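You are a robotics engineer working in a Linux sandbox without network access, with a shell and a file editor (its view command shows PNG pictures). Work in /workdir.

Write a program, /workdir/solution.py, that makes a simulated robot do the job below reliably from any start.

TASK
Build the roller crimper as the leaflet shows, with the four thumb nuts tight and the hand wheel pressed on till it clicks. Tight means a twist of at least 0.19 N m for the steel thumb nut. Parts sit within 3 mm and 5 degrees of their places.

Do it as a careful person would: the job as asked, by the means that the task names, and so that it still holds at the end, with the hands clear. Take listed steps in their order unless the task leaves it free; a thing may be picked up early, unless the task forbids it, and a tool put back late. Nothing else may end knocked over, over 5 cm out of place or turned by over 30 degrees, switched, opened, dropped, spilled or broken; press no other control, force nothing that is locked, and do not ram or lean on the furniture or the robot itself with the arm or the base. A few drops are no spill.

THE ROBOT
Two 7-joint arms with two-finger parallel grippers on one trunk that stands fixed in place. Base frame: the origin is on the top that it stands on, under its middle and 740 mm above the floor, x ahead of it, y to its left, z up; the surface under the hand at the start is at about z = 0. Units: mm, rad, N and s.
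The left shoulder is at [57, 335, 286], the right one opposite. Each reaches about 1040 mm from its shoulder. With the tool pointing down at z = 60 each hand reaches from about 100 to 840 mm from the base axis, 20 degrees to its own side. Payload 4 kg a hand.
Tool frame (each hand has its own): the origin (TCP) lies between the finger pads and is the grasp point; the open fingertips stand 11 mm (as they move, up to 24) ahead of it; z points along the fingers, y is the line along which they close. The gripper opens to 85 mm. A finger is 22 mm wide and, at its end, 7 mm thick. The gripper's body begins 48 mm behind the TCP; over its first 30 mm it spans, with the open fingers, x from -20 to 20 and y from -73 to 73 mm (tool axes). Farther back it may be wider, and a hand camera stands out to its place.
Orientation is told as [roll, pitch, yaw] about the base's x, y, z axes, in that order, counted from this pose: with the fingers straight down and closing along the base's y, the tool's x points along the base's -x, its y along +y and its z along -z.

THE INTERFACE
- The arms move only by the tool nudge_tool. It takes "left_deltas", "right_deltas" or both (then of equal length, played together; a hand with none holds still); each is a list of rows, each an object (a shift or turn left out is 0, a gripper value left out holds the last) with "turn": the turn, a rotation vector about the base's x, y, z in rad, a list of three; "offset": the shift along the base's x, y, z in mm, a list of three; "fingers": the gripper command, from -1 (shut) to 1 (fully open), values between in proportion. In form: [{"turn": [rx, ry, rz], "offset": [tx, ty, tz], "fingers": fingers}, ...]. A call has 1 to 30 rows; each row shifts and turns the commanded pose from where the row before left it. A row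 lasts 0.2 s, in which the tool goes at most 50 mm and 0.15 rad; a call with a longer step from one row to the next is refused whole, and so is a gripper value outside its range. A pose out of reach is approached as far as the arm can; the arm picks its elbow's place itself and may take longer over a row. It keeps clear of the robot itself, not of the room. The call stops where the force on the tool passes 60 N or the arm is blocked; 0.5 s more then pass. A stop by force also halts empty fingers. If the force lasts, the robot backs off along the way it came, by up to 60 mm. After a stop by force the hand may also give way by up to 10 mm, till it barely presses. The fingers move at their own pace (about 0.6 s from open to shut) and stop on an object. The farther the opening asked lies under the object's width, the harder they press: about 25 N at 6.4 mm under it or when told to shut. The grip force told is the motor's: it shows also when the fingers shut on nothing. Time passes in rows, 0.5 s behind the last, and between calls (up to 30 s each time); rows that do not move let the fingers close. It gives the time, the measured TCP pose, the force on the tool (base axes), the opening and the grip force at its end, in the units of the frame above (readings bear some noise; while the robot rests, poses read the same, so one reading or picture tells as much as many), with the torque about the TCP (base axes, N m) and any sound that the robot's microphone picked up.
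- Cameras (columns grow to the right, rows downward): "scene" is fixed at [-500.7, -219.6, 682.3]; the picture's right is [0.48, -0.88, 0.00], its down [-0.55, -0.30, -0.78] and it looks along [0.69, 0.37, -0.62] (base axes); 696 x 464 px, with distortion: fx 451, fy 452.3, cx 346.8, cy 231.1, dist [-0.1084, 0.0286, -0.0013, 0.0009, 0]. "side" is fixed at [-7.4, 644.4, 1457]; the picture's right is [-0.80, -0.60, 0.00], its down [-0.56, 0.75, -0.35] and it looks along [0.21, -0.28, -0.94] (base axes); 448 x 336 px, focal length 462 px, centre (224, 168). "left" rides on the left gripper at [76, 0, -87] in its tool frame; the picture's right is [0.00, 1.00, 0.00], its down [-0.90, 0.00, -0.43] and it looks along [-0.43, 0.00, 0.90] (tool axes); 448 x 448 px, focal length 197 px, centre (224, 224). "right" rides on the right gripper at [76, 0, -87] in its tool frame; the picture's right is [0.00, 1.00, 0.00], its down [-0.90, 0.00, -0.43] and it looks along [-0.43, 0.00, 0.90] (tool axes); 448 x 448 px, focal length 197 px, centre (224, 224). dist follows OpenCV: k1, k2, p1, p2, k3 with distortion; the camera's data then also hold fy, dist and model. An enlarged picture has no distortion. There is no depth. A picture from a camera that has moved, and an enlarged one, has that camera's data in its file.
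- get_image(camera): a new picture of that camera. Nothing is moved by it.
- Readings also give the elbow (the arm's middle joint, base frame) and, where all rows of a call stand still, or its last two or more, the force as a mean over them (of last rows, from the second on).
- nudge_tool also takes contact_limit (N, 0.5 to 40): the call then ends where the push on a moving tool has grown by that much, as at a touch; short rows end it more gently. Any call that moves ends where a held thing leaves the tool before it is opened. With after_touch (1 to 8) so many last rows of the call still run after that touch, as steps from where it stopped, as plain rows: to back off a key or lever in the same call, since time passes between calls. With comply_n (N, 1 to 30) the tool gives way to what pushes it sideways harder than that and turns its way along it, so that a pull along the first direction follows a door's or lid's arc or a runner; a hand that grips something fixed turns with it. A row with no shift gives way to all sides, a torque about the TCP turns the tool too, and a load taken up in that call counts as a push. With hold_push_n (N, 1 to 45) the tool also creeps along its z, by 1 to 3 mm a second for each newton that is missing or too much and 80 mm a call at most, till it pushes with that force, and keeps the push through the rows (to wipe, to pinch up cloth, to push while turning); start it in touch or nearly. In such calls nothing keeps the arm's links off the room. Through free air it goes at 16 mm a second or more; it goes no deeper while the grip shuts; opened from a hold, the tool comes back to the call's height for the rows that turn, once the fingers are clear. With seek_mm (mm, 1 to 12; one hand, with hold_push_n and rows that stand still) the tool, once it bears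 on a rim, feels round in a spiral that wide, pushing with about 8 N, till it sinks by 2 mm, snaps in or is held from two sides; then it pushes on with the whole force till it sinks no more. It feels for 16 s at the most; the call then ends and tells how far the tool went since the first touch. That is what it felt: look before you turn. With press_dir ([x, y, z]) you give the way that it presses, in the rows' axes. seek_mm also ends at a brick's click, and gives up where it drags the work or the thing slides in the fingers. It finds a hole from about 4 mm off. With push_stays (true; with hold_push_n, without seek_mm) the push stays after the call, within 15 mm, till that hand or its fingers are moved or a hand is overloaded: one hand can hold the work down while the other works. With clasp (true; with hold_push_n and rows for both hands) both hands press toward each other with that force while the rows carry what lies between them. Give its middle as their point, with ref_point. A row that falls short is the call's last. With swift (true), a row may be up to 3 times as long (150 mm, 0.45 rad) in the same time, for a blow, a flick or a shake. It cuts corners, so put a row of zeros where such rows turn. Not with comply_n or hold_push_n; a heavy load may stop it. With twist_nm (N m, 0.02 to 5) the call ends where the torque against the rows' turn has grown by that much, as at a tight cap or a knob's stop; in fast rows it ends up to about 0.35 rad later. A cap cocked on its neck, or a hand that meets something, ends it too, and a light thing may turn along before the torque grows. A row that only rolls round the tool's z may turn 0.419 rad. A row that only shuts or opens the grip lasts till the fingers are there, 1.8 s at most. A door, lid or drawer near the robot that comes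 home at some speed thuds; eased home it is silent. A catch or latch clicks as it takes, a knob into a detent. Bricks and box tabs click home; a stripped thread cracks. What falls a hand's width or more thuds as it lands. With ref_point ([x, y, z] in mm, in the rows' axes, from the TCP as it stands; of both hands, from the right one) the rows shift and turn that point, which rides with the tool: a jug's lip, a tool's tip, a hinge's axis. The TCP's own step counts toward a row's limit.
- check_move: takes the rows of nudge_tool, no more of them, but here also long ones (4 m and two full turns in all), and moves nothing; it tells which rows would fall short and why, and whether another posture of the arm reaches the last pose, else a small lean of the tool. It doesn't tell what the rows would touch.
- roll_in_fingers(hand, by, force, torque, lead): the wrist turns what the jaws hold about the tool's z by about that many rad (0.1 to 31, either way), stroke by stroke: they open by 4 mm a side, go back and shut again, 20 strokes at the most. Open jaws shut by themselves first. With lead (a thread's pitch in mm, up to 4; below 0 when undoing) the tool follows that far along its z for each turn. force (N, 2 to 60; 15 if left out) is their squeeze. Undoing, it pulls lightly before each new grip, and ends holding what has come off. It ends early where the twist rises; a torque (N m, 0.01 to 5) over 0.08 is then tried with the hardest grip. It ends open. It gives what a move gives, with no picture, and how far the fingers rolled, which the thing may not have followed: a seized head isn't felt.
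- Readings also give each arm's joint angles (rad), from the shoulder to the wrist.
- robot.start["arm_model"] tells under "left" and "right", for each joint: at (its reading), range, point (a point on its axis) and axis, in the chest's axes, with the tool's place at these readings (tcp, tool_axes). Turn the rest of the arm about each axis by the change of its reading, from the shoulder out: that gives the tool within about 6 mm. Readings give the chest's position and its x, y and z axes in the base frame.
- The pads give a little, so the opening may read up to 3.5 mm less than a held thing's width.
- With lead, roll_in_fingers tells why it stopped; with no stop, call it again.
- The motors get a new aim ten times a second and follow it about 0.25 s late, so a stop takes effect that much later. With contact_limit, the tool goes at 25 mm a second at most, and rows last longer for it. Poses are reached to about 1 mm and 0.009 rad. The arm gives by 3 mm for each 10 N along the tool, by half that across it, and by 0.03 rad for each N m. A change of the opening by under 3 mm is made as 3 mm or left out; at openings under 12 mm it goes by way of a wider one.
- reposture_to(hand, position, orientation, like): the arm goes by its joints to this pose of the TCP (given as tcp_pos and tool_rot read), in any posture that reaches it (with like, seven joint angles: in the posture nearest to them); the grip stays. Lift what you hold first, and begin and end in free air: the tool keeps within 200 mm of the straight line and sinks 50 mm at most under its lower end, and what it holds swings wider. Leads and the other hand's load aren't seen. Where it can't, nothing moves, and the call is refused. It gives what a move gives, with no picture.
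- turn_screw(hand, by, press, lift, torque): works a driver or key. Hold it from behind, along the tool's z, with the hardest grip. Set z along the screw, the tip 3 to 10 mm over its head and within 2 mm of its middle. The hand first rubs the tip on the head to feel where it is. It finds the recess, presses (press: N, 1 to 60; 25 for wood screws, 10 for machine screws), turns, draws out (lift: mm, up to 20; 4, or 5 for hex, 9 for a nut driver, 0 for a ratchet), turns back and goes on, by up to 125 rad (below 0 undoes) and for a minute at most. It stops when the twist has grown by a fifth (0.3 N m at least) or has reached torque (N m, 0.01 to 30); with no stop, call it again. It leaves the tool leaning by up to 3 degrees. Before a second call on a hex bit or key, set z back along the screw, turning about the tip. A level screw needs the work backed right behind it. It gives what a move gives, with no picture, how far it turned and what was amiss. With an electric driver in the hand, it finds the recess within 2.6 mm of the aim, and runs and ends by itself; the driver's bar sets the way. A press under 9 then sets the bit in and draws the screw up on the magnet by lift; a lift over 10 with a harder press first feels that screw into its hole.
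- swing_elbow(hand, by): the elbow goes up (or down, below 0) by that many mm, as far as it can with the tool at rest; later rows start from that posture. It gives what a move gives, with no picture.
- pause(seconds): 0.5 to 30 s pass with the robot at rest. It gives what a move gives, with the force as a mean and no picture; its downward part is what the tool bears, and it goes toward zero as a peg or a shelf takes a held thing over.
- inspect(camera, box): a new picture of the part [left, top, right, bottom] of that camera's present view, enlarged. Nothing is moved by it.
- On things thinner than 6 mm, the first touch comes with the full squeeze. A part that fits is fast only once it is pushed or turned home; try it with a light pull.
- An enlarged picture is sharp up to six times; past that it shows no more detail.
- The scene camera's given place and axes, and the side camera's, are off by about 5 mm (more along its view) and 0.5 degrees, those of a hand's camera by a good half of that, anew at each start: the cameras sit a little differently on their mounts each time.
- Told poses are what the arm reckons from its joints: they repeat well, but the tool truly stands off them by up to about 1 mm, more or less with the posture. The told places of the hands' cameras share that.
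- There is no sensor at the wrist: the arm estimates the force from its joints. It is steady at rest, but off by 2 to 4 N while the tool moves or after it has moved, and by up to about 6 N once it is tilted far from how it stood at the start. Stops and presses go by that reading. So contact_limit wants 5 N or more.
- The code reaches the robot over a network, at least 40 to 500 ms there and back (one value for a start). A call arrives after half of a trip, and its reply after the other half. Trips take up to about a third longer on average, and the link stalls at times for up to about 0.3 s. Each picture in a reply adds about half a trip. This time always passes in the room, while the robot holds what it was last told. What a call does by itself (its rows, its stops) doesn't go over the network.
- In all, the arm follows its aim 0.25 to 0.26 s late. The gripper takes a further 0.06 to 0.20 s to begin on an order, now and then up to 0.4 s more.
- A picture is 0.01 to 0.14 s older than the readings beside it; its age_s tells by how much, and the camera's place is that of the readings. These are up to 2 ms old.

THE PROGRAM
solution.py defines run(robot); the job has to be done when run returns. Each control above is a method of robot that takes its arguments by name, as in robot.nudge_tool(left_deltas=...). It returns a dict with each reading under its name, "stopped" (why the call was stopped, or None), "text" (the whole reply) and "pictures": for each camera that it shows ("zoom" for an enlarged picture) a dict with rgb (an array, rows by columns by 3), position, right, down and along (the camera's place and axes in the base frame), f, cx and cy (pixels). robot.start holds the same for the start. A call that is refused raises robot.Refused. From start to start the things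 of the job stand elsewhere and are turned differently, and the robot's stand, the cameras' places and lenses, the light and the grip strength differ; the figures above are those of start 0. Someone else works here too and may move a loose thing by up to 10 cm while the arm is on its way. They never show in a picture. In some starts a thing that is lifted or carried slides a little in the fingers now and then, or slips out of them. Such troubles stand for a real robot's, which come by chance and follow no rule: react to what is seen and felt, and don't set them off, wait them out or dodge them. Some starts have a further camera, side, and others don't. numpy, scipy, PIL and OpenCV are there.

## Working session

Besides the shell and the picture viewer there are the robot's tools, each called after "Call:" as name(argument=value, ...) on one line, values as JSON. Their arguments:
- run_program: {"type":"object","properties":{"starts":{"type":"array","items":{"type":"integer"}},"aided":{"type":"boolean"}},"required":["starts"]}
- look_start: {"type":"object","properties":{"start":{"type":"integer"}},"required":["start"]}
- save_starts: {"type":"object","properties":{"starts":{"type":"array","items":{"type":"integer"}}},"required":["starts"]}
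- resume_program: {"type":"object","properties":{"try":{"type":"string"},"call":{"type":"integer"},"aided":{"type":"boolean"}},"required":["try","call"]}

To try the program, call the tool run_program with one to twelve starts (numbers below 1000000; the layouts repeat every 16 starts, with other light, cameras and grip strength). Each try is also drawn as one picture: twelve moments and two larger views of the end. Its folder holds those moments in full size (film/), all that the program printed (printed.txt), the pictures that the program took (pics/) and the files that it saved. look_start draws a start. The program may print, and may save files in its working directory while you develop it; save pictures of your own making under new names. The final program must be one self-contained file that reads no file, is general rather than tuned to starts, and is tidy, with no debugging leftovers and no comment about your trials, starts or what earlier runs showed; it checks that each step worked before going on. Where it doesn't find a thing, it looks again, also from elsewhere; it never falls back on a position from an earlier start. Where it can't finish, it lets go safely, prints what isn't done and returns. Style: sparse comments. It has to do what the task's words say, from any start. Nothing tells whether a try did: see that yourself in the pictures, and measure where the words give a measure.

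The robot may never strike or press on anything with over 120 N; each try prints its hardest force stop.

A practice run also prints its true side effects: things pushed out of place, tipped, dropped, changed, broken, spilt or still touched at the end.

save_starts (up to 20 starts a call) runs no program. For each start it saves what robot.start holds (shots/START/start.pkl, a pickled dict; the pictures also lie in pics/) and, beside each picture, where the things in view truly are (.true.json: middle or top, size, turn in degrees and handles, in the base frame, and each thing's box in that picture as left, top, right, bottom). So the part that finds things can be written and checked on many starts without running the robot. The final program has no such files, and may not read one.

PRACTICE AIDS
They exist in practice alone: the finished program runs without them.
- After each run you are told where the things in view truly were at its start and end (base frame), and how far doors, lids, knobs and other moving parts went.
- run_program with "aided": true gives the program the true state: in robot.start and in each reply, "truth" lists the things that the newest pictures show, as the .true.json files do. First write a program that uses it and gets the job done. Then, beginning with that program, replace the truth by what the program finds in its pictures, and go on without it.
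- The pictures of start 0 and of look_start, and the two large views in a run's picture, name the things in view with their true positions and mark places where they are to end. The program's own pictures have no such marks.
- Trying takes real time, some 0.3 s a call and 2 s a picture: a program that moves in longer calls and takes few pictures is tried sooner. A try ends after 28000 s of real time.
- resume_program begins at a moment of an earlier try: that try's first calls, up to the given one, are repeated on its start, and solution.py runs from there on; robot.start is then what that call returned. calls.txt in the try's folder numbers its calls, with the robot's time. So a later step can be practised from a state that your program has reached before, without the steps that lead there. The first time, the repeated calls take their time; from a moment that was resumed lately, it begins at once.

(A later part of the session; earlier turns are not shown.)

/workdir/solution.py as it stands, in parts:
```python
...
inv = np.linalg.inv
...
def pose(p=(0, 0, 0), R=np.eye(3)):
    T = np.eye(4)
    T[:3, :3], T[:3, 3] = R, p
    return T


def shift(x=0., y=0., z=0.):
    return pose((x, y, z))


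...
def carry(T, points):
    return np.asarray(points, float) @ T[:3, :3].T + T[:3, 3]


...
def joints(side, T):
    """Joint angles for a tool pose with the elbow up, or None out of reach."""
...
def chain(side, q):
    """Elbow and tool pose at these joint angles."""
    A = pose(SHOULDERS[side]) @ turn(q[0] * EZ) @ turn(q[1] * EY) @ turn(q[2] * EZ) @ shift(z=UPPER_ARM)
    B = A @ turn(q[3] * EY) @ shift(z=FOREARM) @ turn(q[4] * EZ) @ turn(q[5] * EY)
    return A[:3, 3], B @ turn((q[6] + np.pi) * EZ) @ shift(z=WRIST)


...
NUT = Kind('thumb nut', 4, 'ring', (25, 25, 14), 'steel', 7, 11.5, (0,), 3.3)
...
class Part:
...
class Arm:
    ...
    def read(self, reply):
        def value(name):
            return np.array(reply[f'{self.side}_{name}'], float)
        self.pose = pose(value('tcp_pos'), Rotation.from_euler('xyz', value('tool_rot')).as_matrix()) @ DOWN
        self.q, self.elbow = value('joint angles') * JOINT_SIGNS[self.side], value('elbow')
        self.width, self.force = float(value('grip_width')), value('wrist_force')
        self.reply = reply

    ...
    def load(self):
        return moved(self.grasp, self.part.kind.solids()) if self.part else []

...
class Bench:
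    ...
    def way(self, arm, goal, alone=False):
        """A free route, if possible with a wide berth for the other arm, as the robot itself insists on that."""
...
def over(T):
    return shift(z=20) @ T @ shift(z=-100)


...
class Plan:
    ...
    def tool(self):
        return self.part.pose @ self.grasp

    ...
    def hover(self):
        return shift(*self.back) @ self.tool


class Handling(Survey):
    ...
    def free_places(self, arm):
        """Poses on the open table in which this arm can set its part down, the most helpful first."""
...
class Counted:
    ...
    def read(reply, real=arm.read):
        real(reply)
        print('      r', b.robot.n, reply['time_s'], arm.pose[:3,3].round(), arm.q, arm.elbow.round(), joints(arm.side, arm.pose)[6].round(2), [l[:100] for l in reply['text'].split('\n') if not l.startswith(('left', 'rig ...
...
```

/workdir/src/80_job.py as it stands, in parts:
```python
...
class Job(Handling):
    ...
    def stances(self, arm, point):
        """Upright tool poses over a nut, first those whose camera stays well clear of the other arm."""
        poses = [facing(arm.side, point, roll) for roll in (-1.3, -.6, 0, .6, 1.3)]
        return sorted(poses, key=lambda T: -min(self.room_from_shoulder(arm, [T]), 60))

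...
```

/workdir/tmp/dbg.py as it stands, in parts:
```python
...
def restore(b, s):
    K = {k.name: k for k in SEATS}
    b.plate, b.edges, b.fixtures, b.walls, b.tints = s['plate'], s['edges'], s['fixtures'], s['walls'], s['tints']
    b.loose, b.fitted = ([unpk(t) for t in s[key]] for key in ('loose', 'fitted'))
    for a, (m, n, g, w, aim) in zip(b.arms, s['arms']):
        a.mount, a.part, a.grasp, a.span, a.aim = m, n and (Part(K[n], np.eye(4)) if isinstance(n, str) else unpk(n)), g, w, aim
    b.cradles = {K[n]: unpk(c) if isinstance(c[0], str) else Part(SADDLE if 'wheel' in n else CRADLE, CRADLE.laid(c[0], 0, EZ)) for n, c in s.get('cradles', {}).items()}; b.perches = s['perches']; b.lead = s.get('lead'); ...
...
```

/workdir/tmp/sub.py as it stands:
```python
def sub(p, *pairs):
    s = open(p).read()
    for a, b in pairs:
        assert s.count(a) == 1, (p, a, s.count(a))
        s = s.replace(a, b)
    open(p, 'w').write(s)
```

```bash
cd /workdir; cut -c1-250 runs/070_start259/log.txt
```

```text
[ 0.41  1.52 -2.29  2.37  0.99  2.    3.06] [439.1 511.2 312.9]
      r 397 1999.0 [292. 269. 141.] [ 0.59  1.29 -2.05  2.36  1.03  1.69  2.3 ] [386. 566. 409.] -2.37 []
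unroll [ 0.59  1.29 -2.05  2.36  1.03  1.69  2.3 ]
      r 398 2001.8 [292. 269. 141.] [ 0.7   1.09 -1.89  2.36  1.02  1.44  1.46] [335. 579. 485.] 2.91 []
unroll [ 0.7   1.09 -1.89  2.36  1.02  1.44  1.46]
      r 399 2004.4 [292. 269. 141.] [ 0.82  0.71 -1.61  2.35  0.87  1.03  1.82] [235. 536. 608.] 2.92 []
elbow 484.9 [234.9 536.1 608. ] [ 0.82  0.71 -1.61  2.35  0.87  1.03  1.82] None
      r 400 2008.9 [291. 269. 141.] [-0.22  0.12 -0.03  2.38  0.    0.63  2.92] [112. 324. 703.] 2.92 []
elbow 608.0 [112. 324. 703.] [-0.22  0.12 -0.03  2.38  0.    0.63  2.92] None
      r 401 2012.7 [293. 272. 137.] [-0.38  0.14  0.16  2.39 -0.03  0.62  1.34] [116. 313. 703.] 1.29 []
      r 402 2024.8 [293. 272. 137.] [-0.36  0.14  0.13  2.39 -0.03  0.62  1.47] [116. 315. 703.] 1.43 ['fingers rolled: 0.017', 'strokes: 2', 'stopped: the twist at the wrist rose to the torque asked for']
   rolled 0.0 of 0.0 q [-0.36  0.14  0.13  2.39 -0.03  0.62  1.47] 0.3 the twist at the wrist rose to the torque asked for
      r 403 2026.3 [292. 273. 136.] [-0.37  0.13  0.15  2.39 -0.03  0.62  1.34] [115. 314. 703.] 1.3 []
      r 404 2041.8 [293. 272. 136.] [ 0.05  0.15 -0.32  2.38  0.08  0.61  2.71] [122. 339. 702.] 2.8 ['fingers rolled: 1.501', 'strokes: 3']
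   rolled 1.5 of 0.0 q [ 0.05  0.15 -0.32  2.38  0.08  0.61  2.71] 0.45 None
      r 405 2045.6 [293. 272. 136.] [-0.15  0.14 -0.1   2.38  0.02  0.62  1.27] [120. 326. 702.] 1.29 []
      r 406 2058.0 [293. 272. 136.] [-0.13  0.14 -0.13  2.38  0.03  0.61  1.4 ] [120. 328. 702.] 1.43 ['fingers rolled: 0.035', 'strokes: 2', 'stopped: the twist at the wrist rose to the torque asked for']
   rolled 1.6 of 0.0 q [-0.13  0.14 -0.13  2.38  0.03  0.61  1.4 ] 0.25 the twist at the wrist rose to the torque asked for
roll 0
      r 407 2061.4 [292. 272. 166.] [-0.25  0.06  0.01  2.33 -0.    0.74  0.  ] [ 84. 329. 706.] -0.0 []
      r 408 2062.8 [291. 272. 136.] [-0.25  0.13  0.01  2.39 -0.    0.61  0.01] [116. 321. 703.] -0.0 []
      r 409 2102.7 [293. 272. 137.] [-1.29  1.02  2.    2.42 -0.91  1.42 -2.91] [174. -13. 502.] 1.94 ['fingers rolled: -7.505', 'strokes: 4']
      r 410 2104.9 [292. 274. 137.] [-0.97  1.51  2.43  2.41 -0.83  2.05 -3.07] [313.  -6. 306.] 1.31 []
      r 411 2136.6 [293. 272. 137.] [-1.35  0.84  1.88  2.42 -0.87  1.22 -1.04] [143.  23. 562.] -2.33 ['fingers rolled: 6.44', 'strokes: 4', 'stopped: the twist at the wrist rose to the torque asked for']
roll 0.6
      r 412 2140.5 [293. 272. 167.] [-1.57  0.35  1.68  2.36 -0.46  0.89  0.06] [ 72. 179. 678.] -0.6 []
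      r 413 2142.8 [293. 272. 167.] [-1.48  0.12  1.38  2.35 -0.17  0.78 -0.34] [ 76. 274. 703.] -0.61 []
elbow 677.9 [ 76. 274. 703.] [-1.48  0.12  1.38  2.35 -0.17  0.78 -0.34] None
      r 414 2144.2 [292. 273. 136.] [-1.25  0.24  1.21  2.42 -0.38  0.67 -0.1 ] [103. 232. 693.] -0.59 []
      r 415 2194.1 [293. 272. 136.] [-1.41  0.48  1.6   2.42 -0.67  0.85 -0.89] [103. 132. 655.] -1.79 ['fingers rolled: -7.505', 'strokes: 5']
      r 416 2197.1 [293. 274. 138.] [-1.27  0.25  1.25  2.41 -0.38  0.69 -0.09] [102. 228. 692.] -0.59 []
      r 417 2231.2 [293. 272. 136.] [-0.48  0.13  0.28  2.4  -0.07  0.61  0.72] [114. 308. 703.] 0.64 ['fingers rolled: 7.505', 'strokes: 4']
roll -0.6
      r 418 2232.6 [293. 273. 167.] [-0.5   0.05  0.28  2.34 -0.02  0.75  0.62] [ 83. 324. 706.] 0.59 []
      r 419 2234.0 [292. 273. 136.] [-0.48  0.13  0.27  2.4  -0.06  0.61  0.68] [114. 308. 703.] 0.59 []
      r 420 2267.0 [293. 272. 138.] [-1.36  0.8   1.84  2.41 -0.85  1.17 -2.52] [136.  33. 575.] 2.53 ['fingers rolled: -7.505', 'strokes: 3']
      r 421 2270.3 [291. 275. 138.] [-0.96  1.51  2.43  2.42 -0.82  2.05 -3.06] [314.  -5. 308.] 1.32 []
      r 422 2294.8 [293. 272. 137.] [-1.35  0.32  1.38  2.42 -0.48  0.72  0.02] [100. 199. 684.] -0.62 ['fingers rolled: 7.505', 'strokes: 3']
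roll -1.3
      r 423 2299.2 [292. 272. 166.] [-1.11  0.06  0.94  2.36 -0.07  0.75  1.42] [ 80. 307. 706.] 1.31 []
      r 424 2300.7 [292. 272. 135.] [-1.07  0.18  0.96  2.42 -0.26  0.64  1.63] [107. 262. 698.] 1.3 []
      r 425 2338.9 [293. 272. 136.] [-1.31  0.28  1.31  2.42 -0.44  0.7  -2.46] [101. 215. 689.] -3.02 ['fingers rolled: -7.505', 'strokes: 4']
      r 426 2343.3 [292. 273. 138.] [-0.97  1.51  2.43  2.4  -0.83  2.05 -3.06] [310.  -8. 305.] 1.32 []
      r 427 2367.8 [293. 272. 137.] [-1.34  0.3   1.36  2.41 -0.46  0.72  0.  ] [100. 204. 685.] -0.61 ['fingers rolled: 7.505', 'strokes: 3']
      r 428 2369.1 [293. 272. 177.] [-1.69  0.2   1.67  2.34 -0.26  0.84 -0.2 ] [ 62. 241. 697.] -0.61 []
DONE
```

```bash
cd /workdir && python3 - <<'EOF'
exec(open('tmp/sub.py').read())
sub('src/80_job.py',('(-1.3, -.6, 0, .6, 1.3)','(-.7, 0, .6, -1.3, 1.3)'))
EOF
./build.sh tmp/dbg.py; cat > tmp/t35.py <<'EOF'
import time; exec(open('solution.py').read())
class R:
    Refused=Exception
    start=pickle.load(open('shots/0/start.pkl','rb'))
S=pickle.load(open('runs/066_start256/states.pkl','rb'))
b=Job(R); restore(b,S[418]); print([(p.kind.name,p.pose[:3,3],p.score) for p in b.loose], b.edges, b.plate[:3,3], b.plate[:2,0])
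for a in b.arms: a.pose=a.aim; a.elbow=chain(a.side,joints(a.side,a.aim))[0]
restore(b,S[582]); print([a.aim[:3,3] for a in b.arms], b.lead, carry(inv(b.plate),b.lead))
for a in b.arms: a.pose=a.aim; a.elbow=chain(a.side,joints(a.side,a.aim))[0]
part=Part(NUT,shift(-96,0,7)); b.loose.append(part); b.tried=[]
plan=b.plan(part); arm=plan.arm; print(arm.side,plan.cost,plan.hover[:3,3],plan.tool[:3,2])
b.loose.remove(part); arm.part,arm.span,arm.grasp=part,plan.span,inv(plan.grasp); arm.pose=arm.aim=plan.hover; arm.width=plan.span
for place in itertools.islice(b.free_places(arm),12):
    rows=b.way(arm,over(place@inv(arm.grasp)),alone=True)
    if rows:
        P=np.array([(T@arm.grasp)[:3,3] for T in rows]); L=carry(inv(b.plate),P)
        print(place[:3,3].round(),len(rows),'top',P[:,2].max().round(),'edge',np.minimum(L[:,:2]-b.edges[0],b.edges[1]-L[:,:2]).min().round(), P[::4].round().tolist())
EOF
python3 tmp/t35.py
```

```text
2331 solution.py
[('feed table', array([477.32, 501.2 ,  20.  ]), np.float64(0.7862647771835327)), ('hand wheel', array([ 210.65, -189.32,   30.3 ]), np.float64(0.7310042977333069)), ('depth stop', array([731.1 , 395.24,  26.  ]), np.float64(0.6088122725486755))] [[-650. -430.]
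 [ 620.  380.]] [366.42 128.19   0.  ] [-0.71 -0.71]
[array([432.97, 800.  , 340.  ]), array([ -54.6, -125.5,  399.6])] [ -60.7  -120.61  378.21] [ 477.78 -126.75  378.21]
right 12.56992745878812 [-189.16    0.    108.63] [ 0.72  0.   -0.7 ]
[275. -98.   7.] 34 top 383.0 edge 29.0 [[-191.0, -12.0, 125.0], [-211.0, -84.0, 266.0], [-173.0, -122.0, 343.0], [-44.0, -124.0, 383.0], [7.0, -101.0, 360.0], [43.0, -75.0, 343.0], [139.0, -14.0, 286.0], [258.0, -13.0, 190.0], [337.0, -62.0, 97.0]]
[151. -81.   7.] 32 top 326.0 edge 86.0 [[-178.0, -8.0, 121.0], [-155.0, -56.0, 235.0], [-120.0, -127.0, 311.0], [-82.0, -151.0, 310.0], [-36.0, -144.0, 278.0], [14.0, -93.0, 237.0], [91.0, -62.0, 187.0], [183.0, -66.0, 126.0]]
[115. 131.   7.] 35 top 387.0 edge 26.0 [[-190.0, -11.0, 121.0], [-212.0, -72.0, 245.0], [-210.0, -136.0, 330.0], [-128.0, -133.0, 353.0], [-72.0, -147.0, 364.0], [13.0, -55.0, 387.0], [29.0, 48.0, 342.0], [95.0, 140.0, 236.0], [174.0, 168.0, 103.0]]
[151. 167.   7.] 37 top 387.0 edge 30.0 [[-189.0, -9.0, 118.0], [-210.0, -63.0, 234.0], [-208.0, -133.0, 330.0], [-147.0, -128.0, 347.0], [-71.0, -142.0, 363.0], [-15.0, -85.0, 378.0], [36.0, -22.0, 371.0], [79.0, 84.0, 287.0], [164.0, 151.0, 174.0], [222.0, 167.0, 97.0]]
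[ 98. 114.   7.] 34 top 391.0 edge 26.0 [[-190.0, -11.0, 121.0], [-213.0, -74.0, 248.0], [-211.0, -136.0, 330.0], [-53.0, -141.0, 363.0], [-8.0, -77.0, 383.0], [58.0, 9.0, 391.0], [79.0, 84.0, 317.0], [117.0, 135.0, 216.0], [160.0, 150.0, 97.0]]
[239. 326.   7.] 39 top 326.0 edge 77.0 [[-180.0, -5.0, 111.0], [-170.0, -38.0, 199.0], [-147.0, -89.0, 273.0], [-119.0, -151.0, 322.0], [-48.0, -115.0, 320.0], [59.0, -97.0, 312.0], [24.0, 8.0, 277.0], [49.0, 118.0, 239.0], [127.0, 208.0, 188.0], [245.0, 260.0, 116.0]]
[169. -98.   7.] 32 top 326.0 edge 88.0 [[-178.0, -7.0, 121.0], [-154.0, -55.0, 235.0], [-119.0, -126.0, 311.0], [-82.0, -150.0, 311.0], [-32.0, -142.0, 278.0], [27.0, -90.0, 237.0], [108.0, -65.0, 187.0], [200.0, -78.0, 128.0]]
[ 80. 131.   7.] 35 top 391.0 edge 25.0 [[-190.0, -11.0, 121.0], [-213.0, -72.0, 245.0], [-211.0, -136.0, 330.0], [-56.0, -145.0, 364.0], [-14.0, -80.0, 383.0], [55.0, 10.0, 391.0], [69.0, 88.0, 322.0], [101.0, 144.0, 224.0], [139.0, 167.0, 107.0]]
```

```bash
cd /workdir && ls && wc -l src/*.py && cat src/50_arm.py
```

```text
build.sh
final.sh
pics
resume.sh
runs
shots
solution.py
src
start0
tmp
   263 src/10_base.py
   217 src/20_parts.py
   327 src/30_vision.py
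   264 src/40_find.py
   184 src/50_arm.py
   195 src/60_bench.py
   244 src/65_survey.py
   298 src/70_handle.py
   296 src/80_job.py
  2288 total


# ---------------------------------------------------------------- one arm

class Arm:
    """pose is where the tool is, aim is where it was last told to be."""

    def __init__(self, robot, side):
        self.robot, self.side = robot, side
        self.mount = np.eye(4)
        self.part, self.grasp, self.span = None, None, 0
        self.read(robot.start)
        self.aim = self.pose

    def read(self, reply):
        def value(name):
            return np.array(reply[f'{self.side}_{name}'], float)
        self.pose = pose(value('tcp_pos'), Rotation.from_euler('xyz', value('tool_rot')).as_matrix()) @ DOWN
        self.q, self.elbow = value('joint angles') * JOINT_SIGNS[self.side], value('elbow')
        self.width, self.force = float(value('grip_width')), value('wrist_force')
        self.reply = reply

    @property
    def held(self):
        """The pose of the held part."""
        return self.pose @ self.grasp

    def use(self, control, **arguments):
        self.read(getattr(self.robot, control)(hand=self.side, **arguments))
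        self.aim = self.pose

    def reposture(self, T):
        """Goes to a pose in the plain elbow-up posture that the planning assumes."""
        self.use('reposture_to', position=T[:3, 3].tolist(),
                 orientation=Rotation.from_matrix((T @ DOWN)[:3, :3]).as_euler('xyz').tolist(),
                 like=(joints(self.side, T) * JOINT_SIGNS[self.side]).tolist())

    def relax(self):
        """Turns back a wrist that has wound past the half turn, and raises an elbow that has sunk."""
        for _ in range(7):
            q, before = joints(self.side, self.pose), self.elbow[2]
            if q is not None and abs(q[6] - self.q[6]) > np.pi:
                self.line(self.aim @ turn(-np.sign(self.q[6]) * EZ))
                print('unroll', self.q)  #dbg
                continue
            if q is not None and norm(self.elbow - chain(self.side, q)[0]) > 80:
                self.use('swing_elbow', by=150)
                print('elbow', before, self.elbow, self.q, self.reply['stopped'])  #dbg
            if self.elbow[2] < before + 20:
                break

    def rows(self, poses):
        return [{'offset': (B[:3, 3] - A[:3, 3]).tolist(), 'turn': rotvec(B @ inv(A)).tolist()}
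                for A, B in zip([self.aim, *poses], poses)]

    def play(self, poses, width=None, **options):
        """Runs through these poses; False if the arm was stopped or fell short."""
        for i in range(0, len(poses), 30):
            rows = self.rows(poses[i:i + 30])
            if width is not None:
                rows[0]['fingers'] = float(np.clip(width / 42.5 - 1, -1, 1))
            self.read(self.robot.nudge_tool(**{f'{self.side}_deltas': rows}, **options))
            self.aim = poses[i + len(rows) - 1]
            if self.reply['stopped']:
                self.aim = self.pose
                tell(self, 'STOP')  #dbg
            if self.part and (self.width < self.span - 5 or 'left the tool' in (self.reply['stopped'] or '')):
                part, self.part = self.part, None
                raise Astray(f'the {part.kind.name} slipped out of the fingers', self.held[:3, 3])
            apart, angle = gap(self.aim, self.pose)
            if apart > 3 or angle > .03 or 'hold_push_n' in options:
                self.aim = self.pose
            if self.reply['stopped'] or apart > 8:
                return False
        return True

    def line(self, goal, step=30., rest=0, **options):
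        apart, angle = gap(self.aim, goal)
        n = int(max(apart / step, angle / min(.12, step / 100))) + 1
        return self.play([blend(self.aim, goal, (i + 1) / n) for i in range(n)] + [goal] * rest, **options)

    def nudge(self, offset):
        """Shifts the aim; gives how far the tool itself went that way."""
        start = self.pose
        self.line(shift(*offset) @ self.aim, 2)
        return (self.pose - start)[:3, 3] @ unit(offset)

    def push(self, force, direction, rows=6, **options):
        self.play([self.aim] * rows, hold_push_n=force, press_dir=list(map(float, direction)), **options)

    def grip(self, width):
        self.play([self.aim], width)

    def let_go(self, spare):
        part, self.part = self.part, None
        self.grip(self.span + spare)
        return part

    def load(self):
        return moved(self.grasp, self.part.kind.solids()) if self.part else []

    def solids(self):
        return moved(self.pose, gripper(self.width) + self.load()) + links(self.side, self.elbow, self.pose)

    def picture(self, points=None):
        """A picture of the hand's camera, enlarged to just hold these points."""
        if points is None:
            return self.robot.get_image(camera=self.side)['pictures'][self.side]
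        local = carry(inv(self.pose @ LENS @ self.mount), points)
        uv = np.clip(PIXELS / 2 + FOCAL * local[:, :2] / np.maximum(local[:, 2:], 1), 0, PIXELS)
        half = np.clip(np.ptp(uv, axis=0).max() / 2, 38, PIXELS / 2)
        middle = np.clip((uv.min(0) + uv.max(0)) / 2, half, PIXELS - half)
        frame = [int(round(c)) for c in np.r_[middle - half, middle + half]]
        return self.robot.inspect(camera=self.side, box=frame)['pictures']['zoom']


def perch(side, azimuth, radius=310, height=340, roll=0.):
    out = turn(azimuth * EZ) @ shift(radius, 0, height)
    return shift(*SHOULDERS[side][:2]) @ out @ turn((np.pi + roll) * EZ) @ DOWN


def facing(side, point, roll=0.):
    """The tool upright at a point, its camera turned by roll from the side away from the arm's base."""
    x, y = (point - SHOULDERS[side])[:2]
    return perch(side, np.arctan2(y, x), np.hypot(x, y), point[2], roll)


def clearance(side, postures, shape, obstacles):
    """The least gap between the obstacles and the arm in these postures; shape holds the hand's beads."""
    spheres, k = [], np.linspace(0, 1, 8)[:, None]
    for q in postures:
        elbow, T = chain(side, q)
        wrist = T[:3, 3] - WRIST * T[:3, 2]
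        arm = np.r_[elbow + .6 * k * (SHOULDERS[side] - elbow), elbow + k * (wrist - elbow)]
        spheres += [np.c_[carry(T, shape[:, :3]), shape[:, 3]], np.c_[arm, np.r_[75 - 20 * k, 75 - 27 * k]]]
    return spacing(obstacles, np.vstack(spheres))


def route(side, start, goal, shape, obstacles, seed, margin=22):
    """Tool poses, a row apart, of a free way between two poses; None if there is none."""
    ends = [joints(side, start), joints(side, goal)]
    if ends[0] is None or not in_reach(ends[1]):
        return None
    room = [min(clearance(side, [q], shape, obstacles) - 3, margin) for q in ends]
    poses = [shift(z=rise) @ T @ shift(z=-back) for T in (start, goal)
             for rise, back in ((50, 0), (110, 0), (190, 0), (280, 0), (0, 80), (60, 80), (0, 160))]
    dice, low, high = np.random.default_rng(seed), np.minimum(*ends), np.maximum(*ends)
    for radius in np.r_[dice.uniform(150, 600, 70), dice.uniform(130, 230, 30)]:
        q = dice.uniform(low, high)
        poses.append(perch(side, q[0] + dice.normal(0, .3), radius, dice.uniform(180, 450), dice.normal(0, .3) - q[6]))
    vias = [q for q in (joints(side, T) for T in poses) if in_reach(q)]
    nodes = np.array(ends + [q for q in vias if clearance(side, [q], shape, obstacles) >= margin])
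    lengths = norm((nodes[:, None] - nodes) * [450, 450, 0, 350, 300, 300, 150], axis=2) + 40
    free = set()

    def between(i, j, step):
        return np.linspace(nodes[i], nodes[j], int(lengths[i, j] / step) + 2)[1:]

    for _ in range(1500):
        before = dijkstra(lengths, indices=0, return_predecessors=True)[1]
        if before[1] < 0:
            break
        path = [1]
        while path[0]:
            path.insert(0, before[path[0]])
        for i, j in zip(path, path[1:]):
            need, postures = min([margin] + [room[k] for k in (i, j) if k < 2]), between(i, j, 25)
            middle_first = sorted(range(len(postures)), key=lambda k: (k + 1) % 6 * 99 + abs(k - len(postures) / 2))
            if (i, j) in free or all(clearance(side, [postures[k]], shape, obstacles) >= need for k in middle_first):
                free.add((i, j))
            else:
                lengths[i, j] = lengths[j, i] = 0
                break
        else:
            rows = [start]
            for i, j in zip(path, path[1:]):
                fine = [chain(side, q)[1] for q in between(i, j, 6)]
                for T, after in zip(fine, fine[1:]):
                    apart, angle = gap(rows[-1], after)
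                    if apart > 42 or angle > .135:
                        rows.append(T)
                rows += [fine[-1]] * 2
            return rows[1:]
    return None
```

```bash
cd /workdir && cat src/70_handle.py
```

```text
# ---------------------------------------------------------------- taking and setting down

def lean(T):
    return np.arccos(np.clip(abs(T[2, 2]), 0, 1))


def over(T):
    return shift(z=20) @ T @ shift(z=-100)


def squared(grasp, ideal):
    """A part's pose in the tool's frame after the closing fingers have centred it and squared it to them."""
    return pose(grasp[:3, 3] * [1, 0, 1], (turn(rotvec(grasp @ inv(ideal)) * EY) @ ideal)[:3, :3])


@dataclass
class Plan:
    """A way to pick a part up; a useful one brings it to a seat or turns it toward upright."""
    cost: float
    arm: Arm
    part: Part
    grasp: np.ndarray
    span: float
    use: str
    useful: bool = False
    back: np.ndarray = None
    opening: float = 85

    @property
    def tool(self):
        return self.part.pose @ self.grasp

    @property
    def hover(self):
        return shift(*self.back) @ self.tool


class Handling(Survey):
    """Picks parts up and knows how they lie in the hand."""

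    def __init__(self, robot):
        super().__init__(robot)
        self.tried = []

    def afloat(self, T, widths):
        """Whether the hand at this pose is clear of the table, the plate and the cradles."""
        ground = [TABLETOP, *self.stands()]
        return min(spacing(ground, hand(round(width), corners=True), T) for width in widths) > .8

    def delivery(self, arm, kind, grasp, width, seats, least=.3):
        """The easiest way to bring a part, held so, to one of the seats: (cost, seat, spin) or None."""
        options, least, scenery = [], least + 4.5 * (kind is WHEEL), self.scenery()
        for seat, spin in itertools.product(seats, kind.symmetries()):
            T = self.plate @ seat @ spin @ grasp
            cost = strain(arm.side, T) + 3 * lean(T) if lean(T) < .65 and width < 60 else np.inf
            if cost < np.inf:
                cost += strain(arm.side, facing(arm.side, T[:3, 3])) if kind is NUT else 0
                options.append((cost, seat, spin, T))
        best = np.inf, None, None
        for cost, seat, spin, T in sorted(options, key=lambda option: option[0])[:12]:
            poses = [shift(z=rise) @ T for rise in (0, 20, 45, STUD_TOP + 45 - seat[2, 3])]
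            if cost < best[0] and self.room(arm, poses, width + 6, scenery) > least:
                cost += .1 * max(55 - self.room_from_shoulder(arm, poses), 0)
                best = min(best, (cost, seat, spin), key=lambda option: option[0])
        return best if best[0] < np.inf else None

    def approach(self, plan, others):
        """Settles how far back the hand starts and how wide it opens; gives what that adds to the cost."""
        arm, body, rigid = plan.arm, beads(plan.part.solids()), self.fixtures + self.built()
        if self.room(arm, [plan.tool], plan.span + 4, others) < 1 or not self.afloat(plan.tool, [plan.span]):
            return np.inf
        for _ in range(4):
            if self.room(arm, [plan.hover], plan.span + 14, rigid) > 14 and \
                    spacing(rigid, body, shift(*plan.back)) > 12:
                break
            plan.back = 1.25 * plan.back
        steps = np.linspace(0, 1, int(norm(plan.back) / 25) + 2) ** 1.5
        poses = [shift(*k * plan.back) @ plan.tool for k in steps]
        if min(spacing(rigid, body, shift(*k * plan.back)) for k in steps) < min(spacing(rigid, body), 0) - 1.5:
            return np.inf
        for spare in (22, 14, 8, 4):
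            plan.opening = min(plan.span + spare, 85)
            room = self.room(arm, poses, plan.opening, others) if self.afloat(plan.tool, [plan.opening]) else 0
            if room > spare / 2:
                break
        if room < 1 or strain(arm.side, plan.hover) == np.inf:
            return np.inf
        to_fixtures = self.room(arm, poses, plan.span, self.fixtures)
        to_other_arm = self.room_from_shoulder(arm, [plan.tool, plan.hover])
        return .3 * max(16 - room - spare / 2, 0) + .5 * max(14 - to_fixtures, 0) + .12 * max(70 - to_other_arm, 0)

    def plan(self, part):
        """The best way to pick a part up, or None."""
        kind, options, best = part.kind, [], None
        threaded = spacing(self.built(), beads(part.solids())) < -1.5
        for (grasp, width, cost, use), arm in itertools.product([*grasps(part), *rough_grasps(part)], self.arms):
            plan = Plan(cost + 6 * (not part.upright and use != 'turn'), arm, part, grasp, width, use, use == 'turn')
            T = plan.tool
            plan.back = (EZ if threaded else -T[:3, 2]) * (125 if kind.size[0] > 100 else 82) / max(-T[2, 2], .7)
            plan.cost += strain(arm.side, T)
            if plan.cost < np.inf:
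                apart = [gap(other, T) for side, other, _ in self.tried if side == arm.side]
                plan.cost += 4 * sum(mm < 10 and angle < .3 for mm, angle in apart)
                plan.cost += use == 'turn' and sum(np.allclose(grasp, other, atol=.1) for _, _, other in self.tried)
                options.append(plan)
        others, seats = self.scenery(but=part), self.vacant(kind)
        for plan in sorted(options, key=lambda plan: plan.cost):
            if best and plan.cost > best.cost - .3:
                break
            plan.cost += self.approach(plan, others)
            if plan.cost < (best.cost if best else np.inf) and part.upright and plan.use == 'lift':
                way = self.delivery(plan.arm, kind, plan.grasp, plan.span, seats)
                plan.cost, plan.useful = plan.cost + (way[0] if way else 6), bool(way)
            if plan.cost < (best.cost if best else np.inf):
                best = plan
        return best

    def measure(self, arm, part):
        """A close look at a loose part; False if it is not where it was."""
        kind, margin = part.kind, 14 + .1 * part.kind.size[0]
        view = self.look(arm, part.solids(), margin)
        found = matches(view, kind, part.pose[:3, 3], margin, .2)[:1] if part.upright else []
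        view.hide(self.built())
        yaws = np.arange(-4, 5) * 2 / kind.size[0]
        if part.upright:
            special = {WHEEL: np.arange(0, 2 * np.pi, .07), DRIVE: np.r_[yaws, yaws + np.pi], NUT: [0], BUSH: [0]}
            yaws = special.get(kind, yaws)
        poses = [about(T[:3, 3], turn(yaw * EZ)) @ T for T in [part.pose] + [T for _, T in found] for yaw in yaws]
        T = sweep([view], kind, poses, grid(np.arange(-7, 8), np.arange(-7, 8), [0]), 1)[0]
        spread = [3, 3, .5, .02, .02, .05] if part.askew else [5, 5, .01, 1e-4, 1e-4, .08 if len(yaws) > 1 else 1e-4]
        swept, kept = (fit([view], kind.outline, start, spread, 1.5) for start in (T, part.pose))
        vague = not part.upright or kind.form == 'roller'
        best = kept if part.score == 1 and vague and kept.share > swept.share - .15 else swept
        T, share, _ = either_way_up(view, best, spread) if kind is NUT else best
        if part.upright and (pointing(view, kind, T) if kind in (DRIVE, WHEEL) else T[:3, 0] @ part.pose[:3, 0]) < 0:
            T = T @ turn(np.pi * EZ)
        trace(self, 'fitted', view, kind, T, share, found and found[0][0], T[:3, 3] - part.pose[:3, 3])  #dbg
        coloured = found and found[0][0] > (.35 if kind is WHEEL else .5)
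        if share < (.42 if part.score == 1 or coloured else .6):
            return False
        part.pose, part.score = T, 1.
        return True

    def take(self, plan):
        """Picks a part up from just above it; False if that did not work."""
        arm, part = plan.arm, plan.part
        arm.line(blend(plan.tool, plan.hover, .55), width=plan.opening)
        arm.aim = arm.pose
        for limit in (7, 10):
            if gap(arm.pose, plan.tool)[0] > 3:
                arm.line(plan.tool, 4, contact_limit=limit)
        if gap(arm.pose, plan.tool)[0] > 3:
            return False
        arm.grip(0)
        tell(arm, 'shut')  #dbg
        low, high = (4 - plan.span, 7) if plan.use == 'drag' else (-4, 5 if part.askew else 2.5)
        if not low < arm.width - plan.span < high:
            arm.grip(plan.opening)
            return False
        if plan.use == 'drag':
            self.drag(plan)
            return False
        if part.kind.cradled:
            self.cradles.setdefault(part.kind, part.cradle())
        self.loose.remove(part)
        arm.part, arm.span, self.setbacks = part, plan.span, 0
        arm.grasp = squared(inv(arm.pose) @ part.pose, inv(plan.grasp))
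        if part.kind is WHEEL and gap(part.pose, self.plate @ SEATS[WHEEL][0])[0] < 14:
            arm.line(shift(*25 * self.plate[:3, 0]) @ arm.aim, 4)
        arm.line(shift(z=12 if part.kind.cradled else 4) @ arm.aim, 6)
        return True

    def drag(self, plan):
        """Pulls a hemmed-in part toward the open."""
        def gain(way):
            room = self.room(arm, [shift(*k * way) @ arm.aim for k in (.5, 1)], plan.opening, others)
            free = spacing(others + self.walls + self.stands()[1:], body, shift(*way))
            return free - 100 * (room < 0) - .1 * abs(way @ axis)

        arm, others, axis = plan.arm, self.scenery(but=plan.part), plan.part.pose[:3, 0]
        body = beads(plan.part.solids())
        way = max((carry(turn(a * EZ), (40, 0, 4)) for a in np.arange(16) * np.pi / 8), key=gain)
        arm.line(shift(*way) @ arm.aim, 4, contact_limit=20)
        tell(arm, f'dragged {way}')  #dbg
        arm.grip(plan.opening)
        plan.part.pose = shift(*way) @ plan.part.pose

    def in_hand(self, arm):
        """Measures how the part lies in the fingers, where it may have slid."""
        kind, T, axes = arm.part.kind, arm.held, arm.pose[:3, :3].T
        view = self.look(arm, moved(T, kind.solids()), 12, of_load=True)
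        spin = 1e-4 if kind.form == 'ring' else .015
        near = sweep([view], kind, [T], grid(np.arange(-4, 4.1, .5), (-.7, 0, .7), [0]) @ axes, .7)[0]
        near = fit([view], kind.outline, near, [2, 2, .6, .005, .01, spin], 1.5, T)
        tilted = [arm.pose @ turn(a * min(2 / kind.size[0], .05) * EY) @ arm.grasp for a in range(-8, 9)]
        slid = sweep([view], kind, tilted, grid(np.arange(-10, 11), [0], np.arange(-6, 11)) @ axes, 1)[0]
        slid = fit([view], kind.outline, slid, [2, 2, 2, .01, .03, spin], 1.5, T)
        for tag, f in (('in hand', near), ('slid', slid)):  #dbg
            trace(self, tag, view, kind, f.pose, f.share, (inv(T) @ f.pose)[:3, 3], 1000 * rotvec(inv(T) @ f.pose))  #dbg
        # One view tells little of how far off a small part is, or of where a roller ends.
        aside = norm(np.cross((slid.pose - near.pose)[:3, 3], unit(T[:3, 3] - view.eye)))
        telling = near.share < .4 or (aside > 1 if kind.form == 'ring' else kind.form != 'roller')
        best = slid if telling and slid.share > near.share + .1 else near
        if best.share > .4:
            arm.grasp = inv(arm.pose) @ best.pose

    def fetch(self, kind):
        """Returns an arm that holds a part of this kind; one that has fallen or lies on the plate goes first."""
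        def urgency(part):
            return 20 * (not part.upright or part.pose[2, 3] > kind.rest + 4) + 5 * min(part.score, .8)

        for _ in range(4):
            plans = list(filter(None, (self.plan(part) for part in self.loose if part.kind is kind)))
            if not plans:
                self.loose = [part for part in self.loose if part.kind is not kind]
                raise Lost(f'the {kind.name} is out of reach')
            plan = min(plans, key=lambda plan: plan.cost - urgency(plan.part))
            arm, part, hover = plan.arm, plan.part, plan.hover
            print('plan', kind.name, arm.side, part.pose[:3, 3].round(), round(plan.cost, 2), round(lean(plan.tool), 2), plan.opening, plan.use, plan.useful, plan.grasp[:3, 3].round())  #dbg
            self.tried.append((arm.side, plan.tool, plan.grasp))
            with self.visit(arm, hover, plan.tool, plan.opening):
                if not self.measure(arm, part):
                    break
                apart, angle = gap(plan.hover, hover)
                if apart < 8 and angle < .15:
                    if self.take(plan):
                        return arm
                    break
            self.tried.pop()
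        self.loose.remove(part)
        raise Astray(f'the {kind.name} could not be picked up where it lay', part.pose[:3, 3])

    def free_places(self, arm):
        """Poses on the open table in which this arm can set its part down, the most helpful first."""
        def awkward(cell):
            reach = max(abs(norm((cell - shoulder)[:2]) - 430) for shoulder in SHOULDERS.values())
            return reach + .6 * norm(cell - self.plate[:3, 3]) + 2 * max(-cell[0], 0)

        kind, scenery, body = arm.part.kind, self.scenery(), beads(arm.part.kind.solids())
        room = distance(scenery + self.stands(), self.cells)
        cells = [(awkward(cell) - min(gap, 110), cell) for cell, gap in zip(self.cells, room)
                 if gap > 40 + kind.half[0] / 2 and distance(self.fixtures, cell[None] + 90 * EZ)[0] > 80]
        cells = np.roll([cell for _, cell in sorted(cells, key=lambda item: item[0])[:80:2]], -3 * self.setbacks, 0)
        ups = [kind.face(-(turn(tilt * EY) @ arm.grasp)[2, :3]) for tilt in (0, .6, -.6)]
        for up in sorted({tuple(up.round(3)): up for up in reversed(ups)}.values(),
                         key=lambda up: kind.turns(up) + (arm.grasp[2, :3] @ up) / 2):
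            rest = kind.laid(np.eye(4), 0, up)
            for i, cell in enumerate(cells):
                places = [shift(*cell[:2]) @ turn(yaw * EZ) @ rest for yaw in CLOCK]
                places = [T for T in places if spacing(scenery + self.stands(), body, T) > 25]
                places.sort(key=lambda T: strain(arm.side, T @ inv(arm.grasp)))
                for place in places[i % 3:6] + places[:i % 3]:
                    T = place @ inv(arm.grasp)
                    if strain(arm.side, T) < np.inf and self.afloat(shift(z=1.5) @ T, [arm.span]) and \
                            self.room(arm, [T, over(T)], arm.span + 10, scenery) > 12 and \
                            self.room_from_shoulder(arm, [T, over(T)]) > 65:
                        yield place
                        break

    def set_down(self, arm, place):
        goal = place @ inv(arm.grasp)
        with self.visit(arm, over(goal), goal):
            arm.line(shift(z=20) @ goal)
            for limit in (6, 9, 12):
                if arm.pose[2, 3] > goal[2, 3] + 2.5:
                    arm.line(shift(z=-12) @ goal, 3, contact_limit=limit)
            tell(arm, f'set down {arm.pose[2, 3] - goal[2, 3]:.1f}')  #dbg
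            sure = not arm.part.askew and abs(arm.pose[2, 3] - goal[2, 3]) < 4
            part = arm.let_go(12)
        if not sure:
            raise Astray(f'the {part.kind.name} needs a new look', place[:3, 3])
        self.loose.append(Part(part.kind, part.kind.tidy(place)))

    def pass_on(self, arm):
        """Sets the part down as near to upright as can be, if possible where a new grip helps it on."""
        kind, best, least = arm.part.kind, None, np.inf
        for place in itertools.islice(self.free_places(arm), 30):
            turns = kind.turns(place[2, :3])
            if turns < least and self.way(arm, over(place @ inv(arm.grasp)), alone=True):
                plan = self.plan(Part(kind, kind.tidy(place)))
                to_do = turns + (3 if not plan else 0 if plan.useful else .5)
                if to_do < least:
                    best, least = place, to_do
            if least <= turns:
                break
        if best is None:
            raise Trouble(f'there is no place to put the {kind.name} down')
        print('pass on', best[:3, 3], best[2, :3], least)  #dbg
        self.set_down(arm, best)

    def release_below(self, arm):
        """Lowers the part till it touches whatever is under it, and leaves it there."""
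        above = arm.aim
        arm.line(shift(z=-arm.held[2, 3]) @ above, 4, contact_limit=8)
        arm.let_go(12)
        arm.line(above)
```

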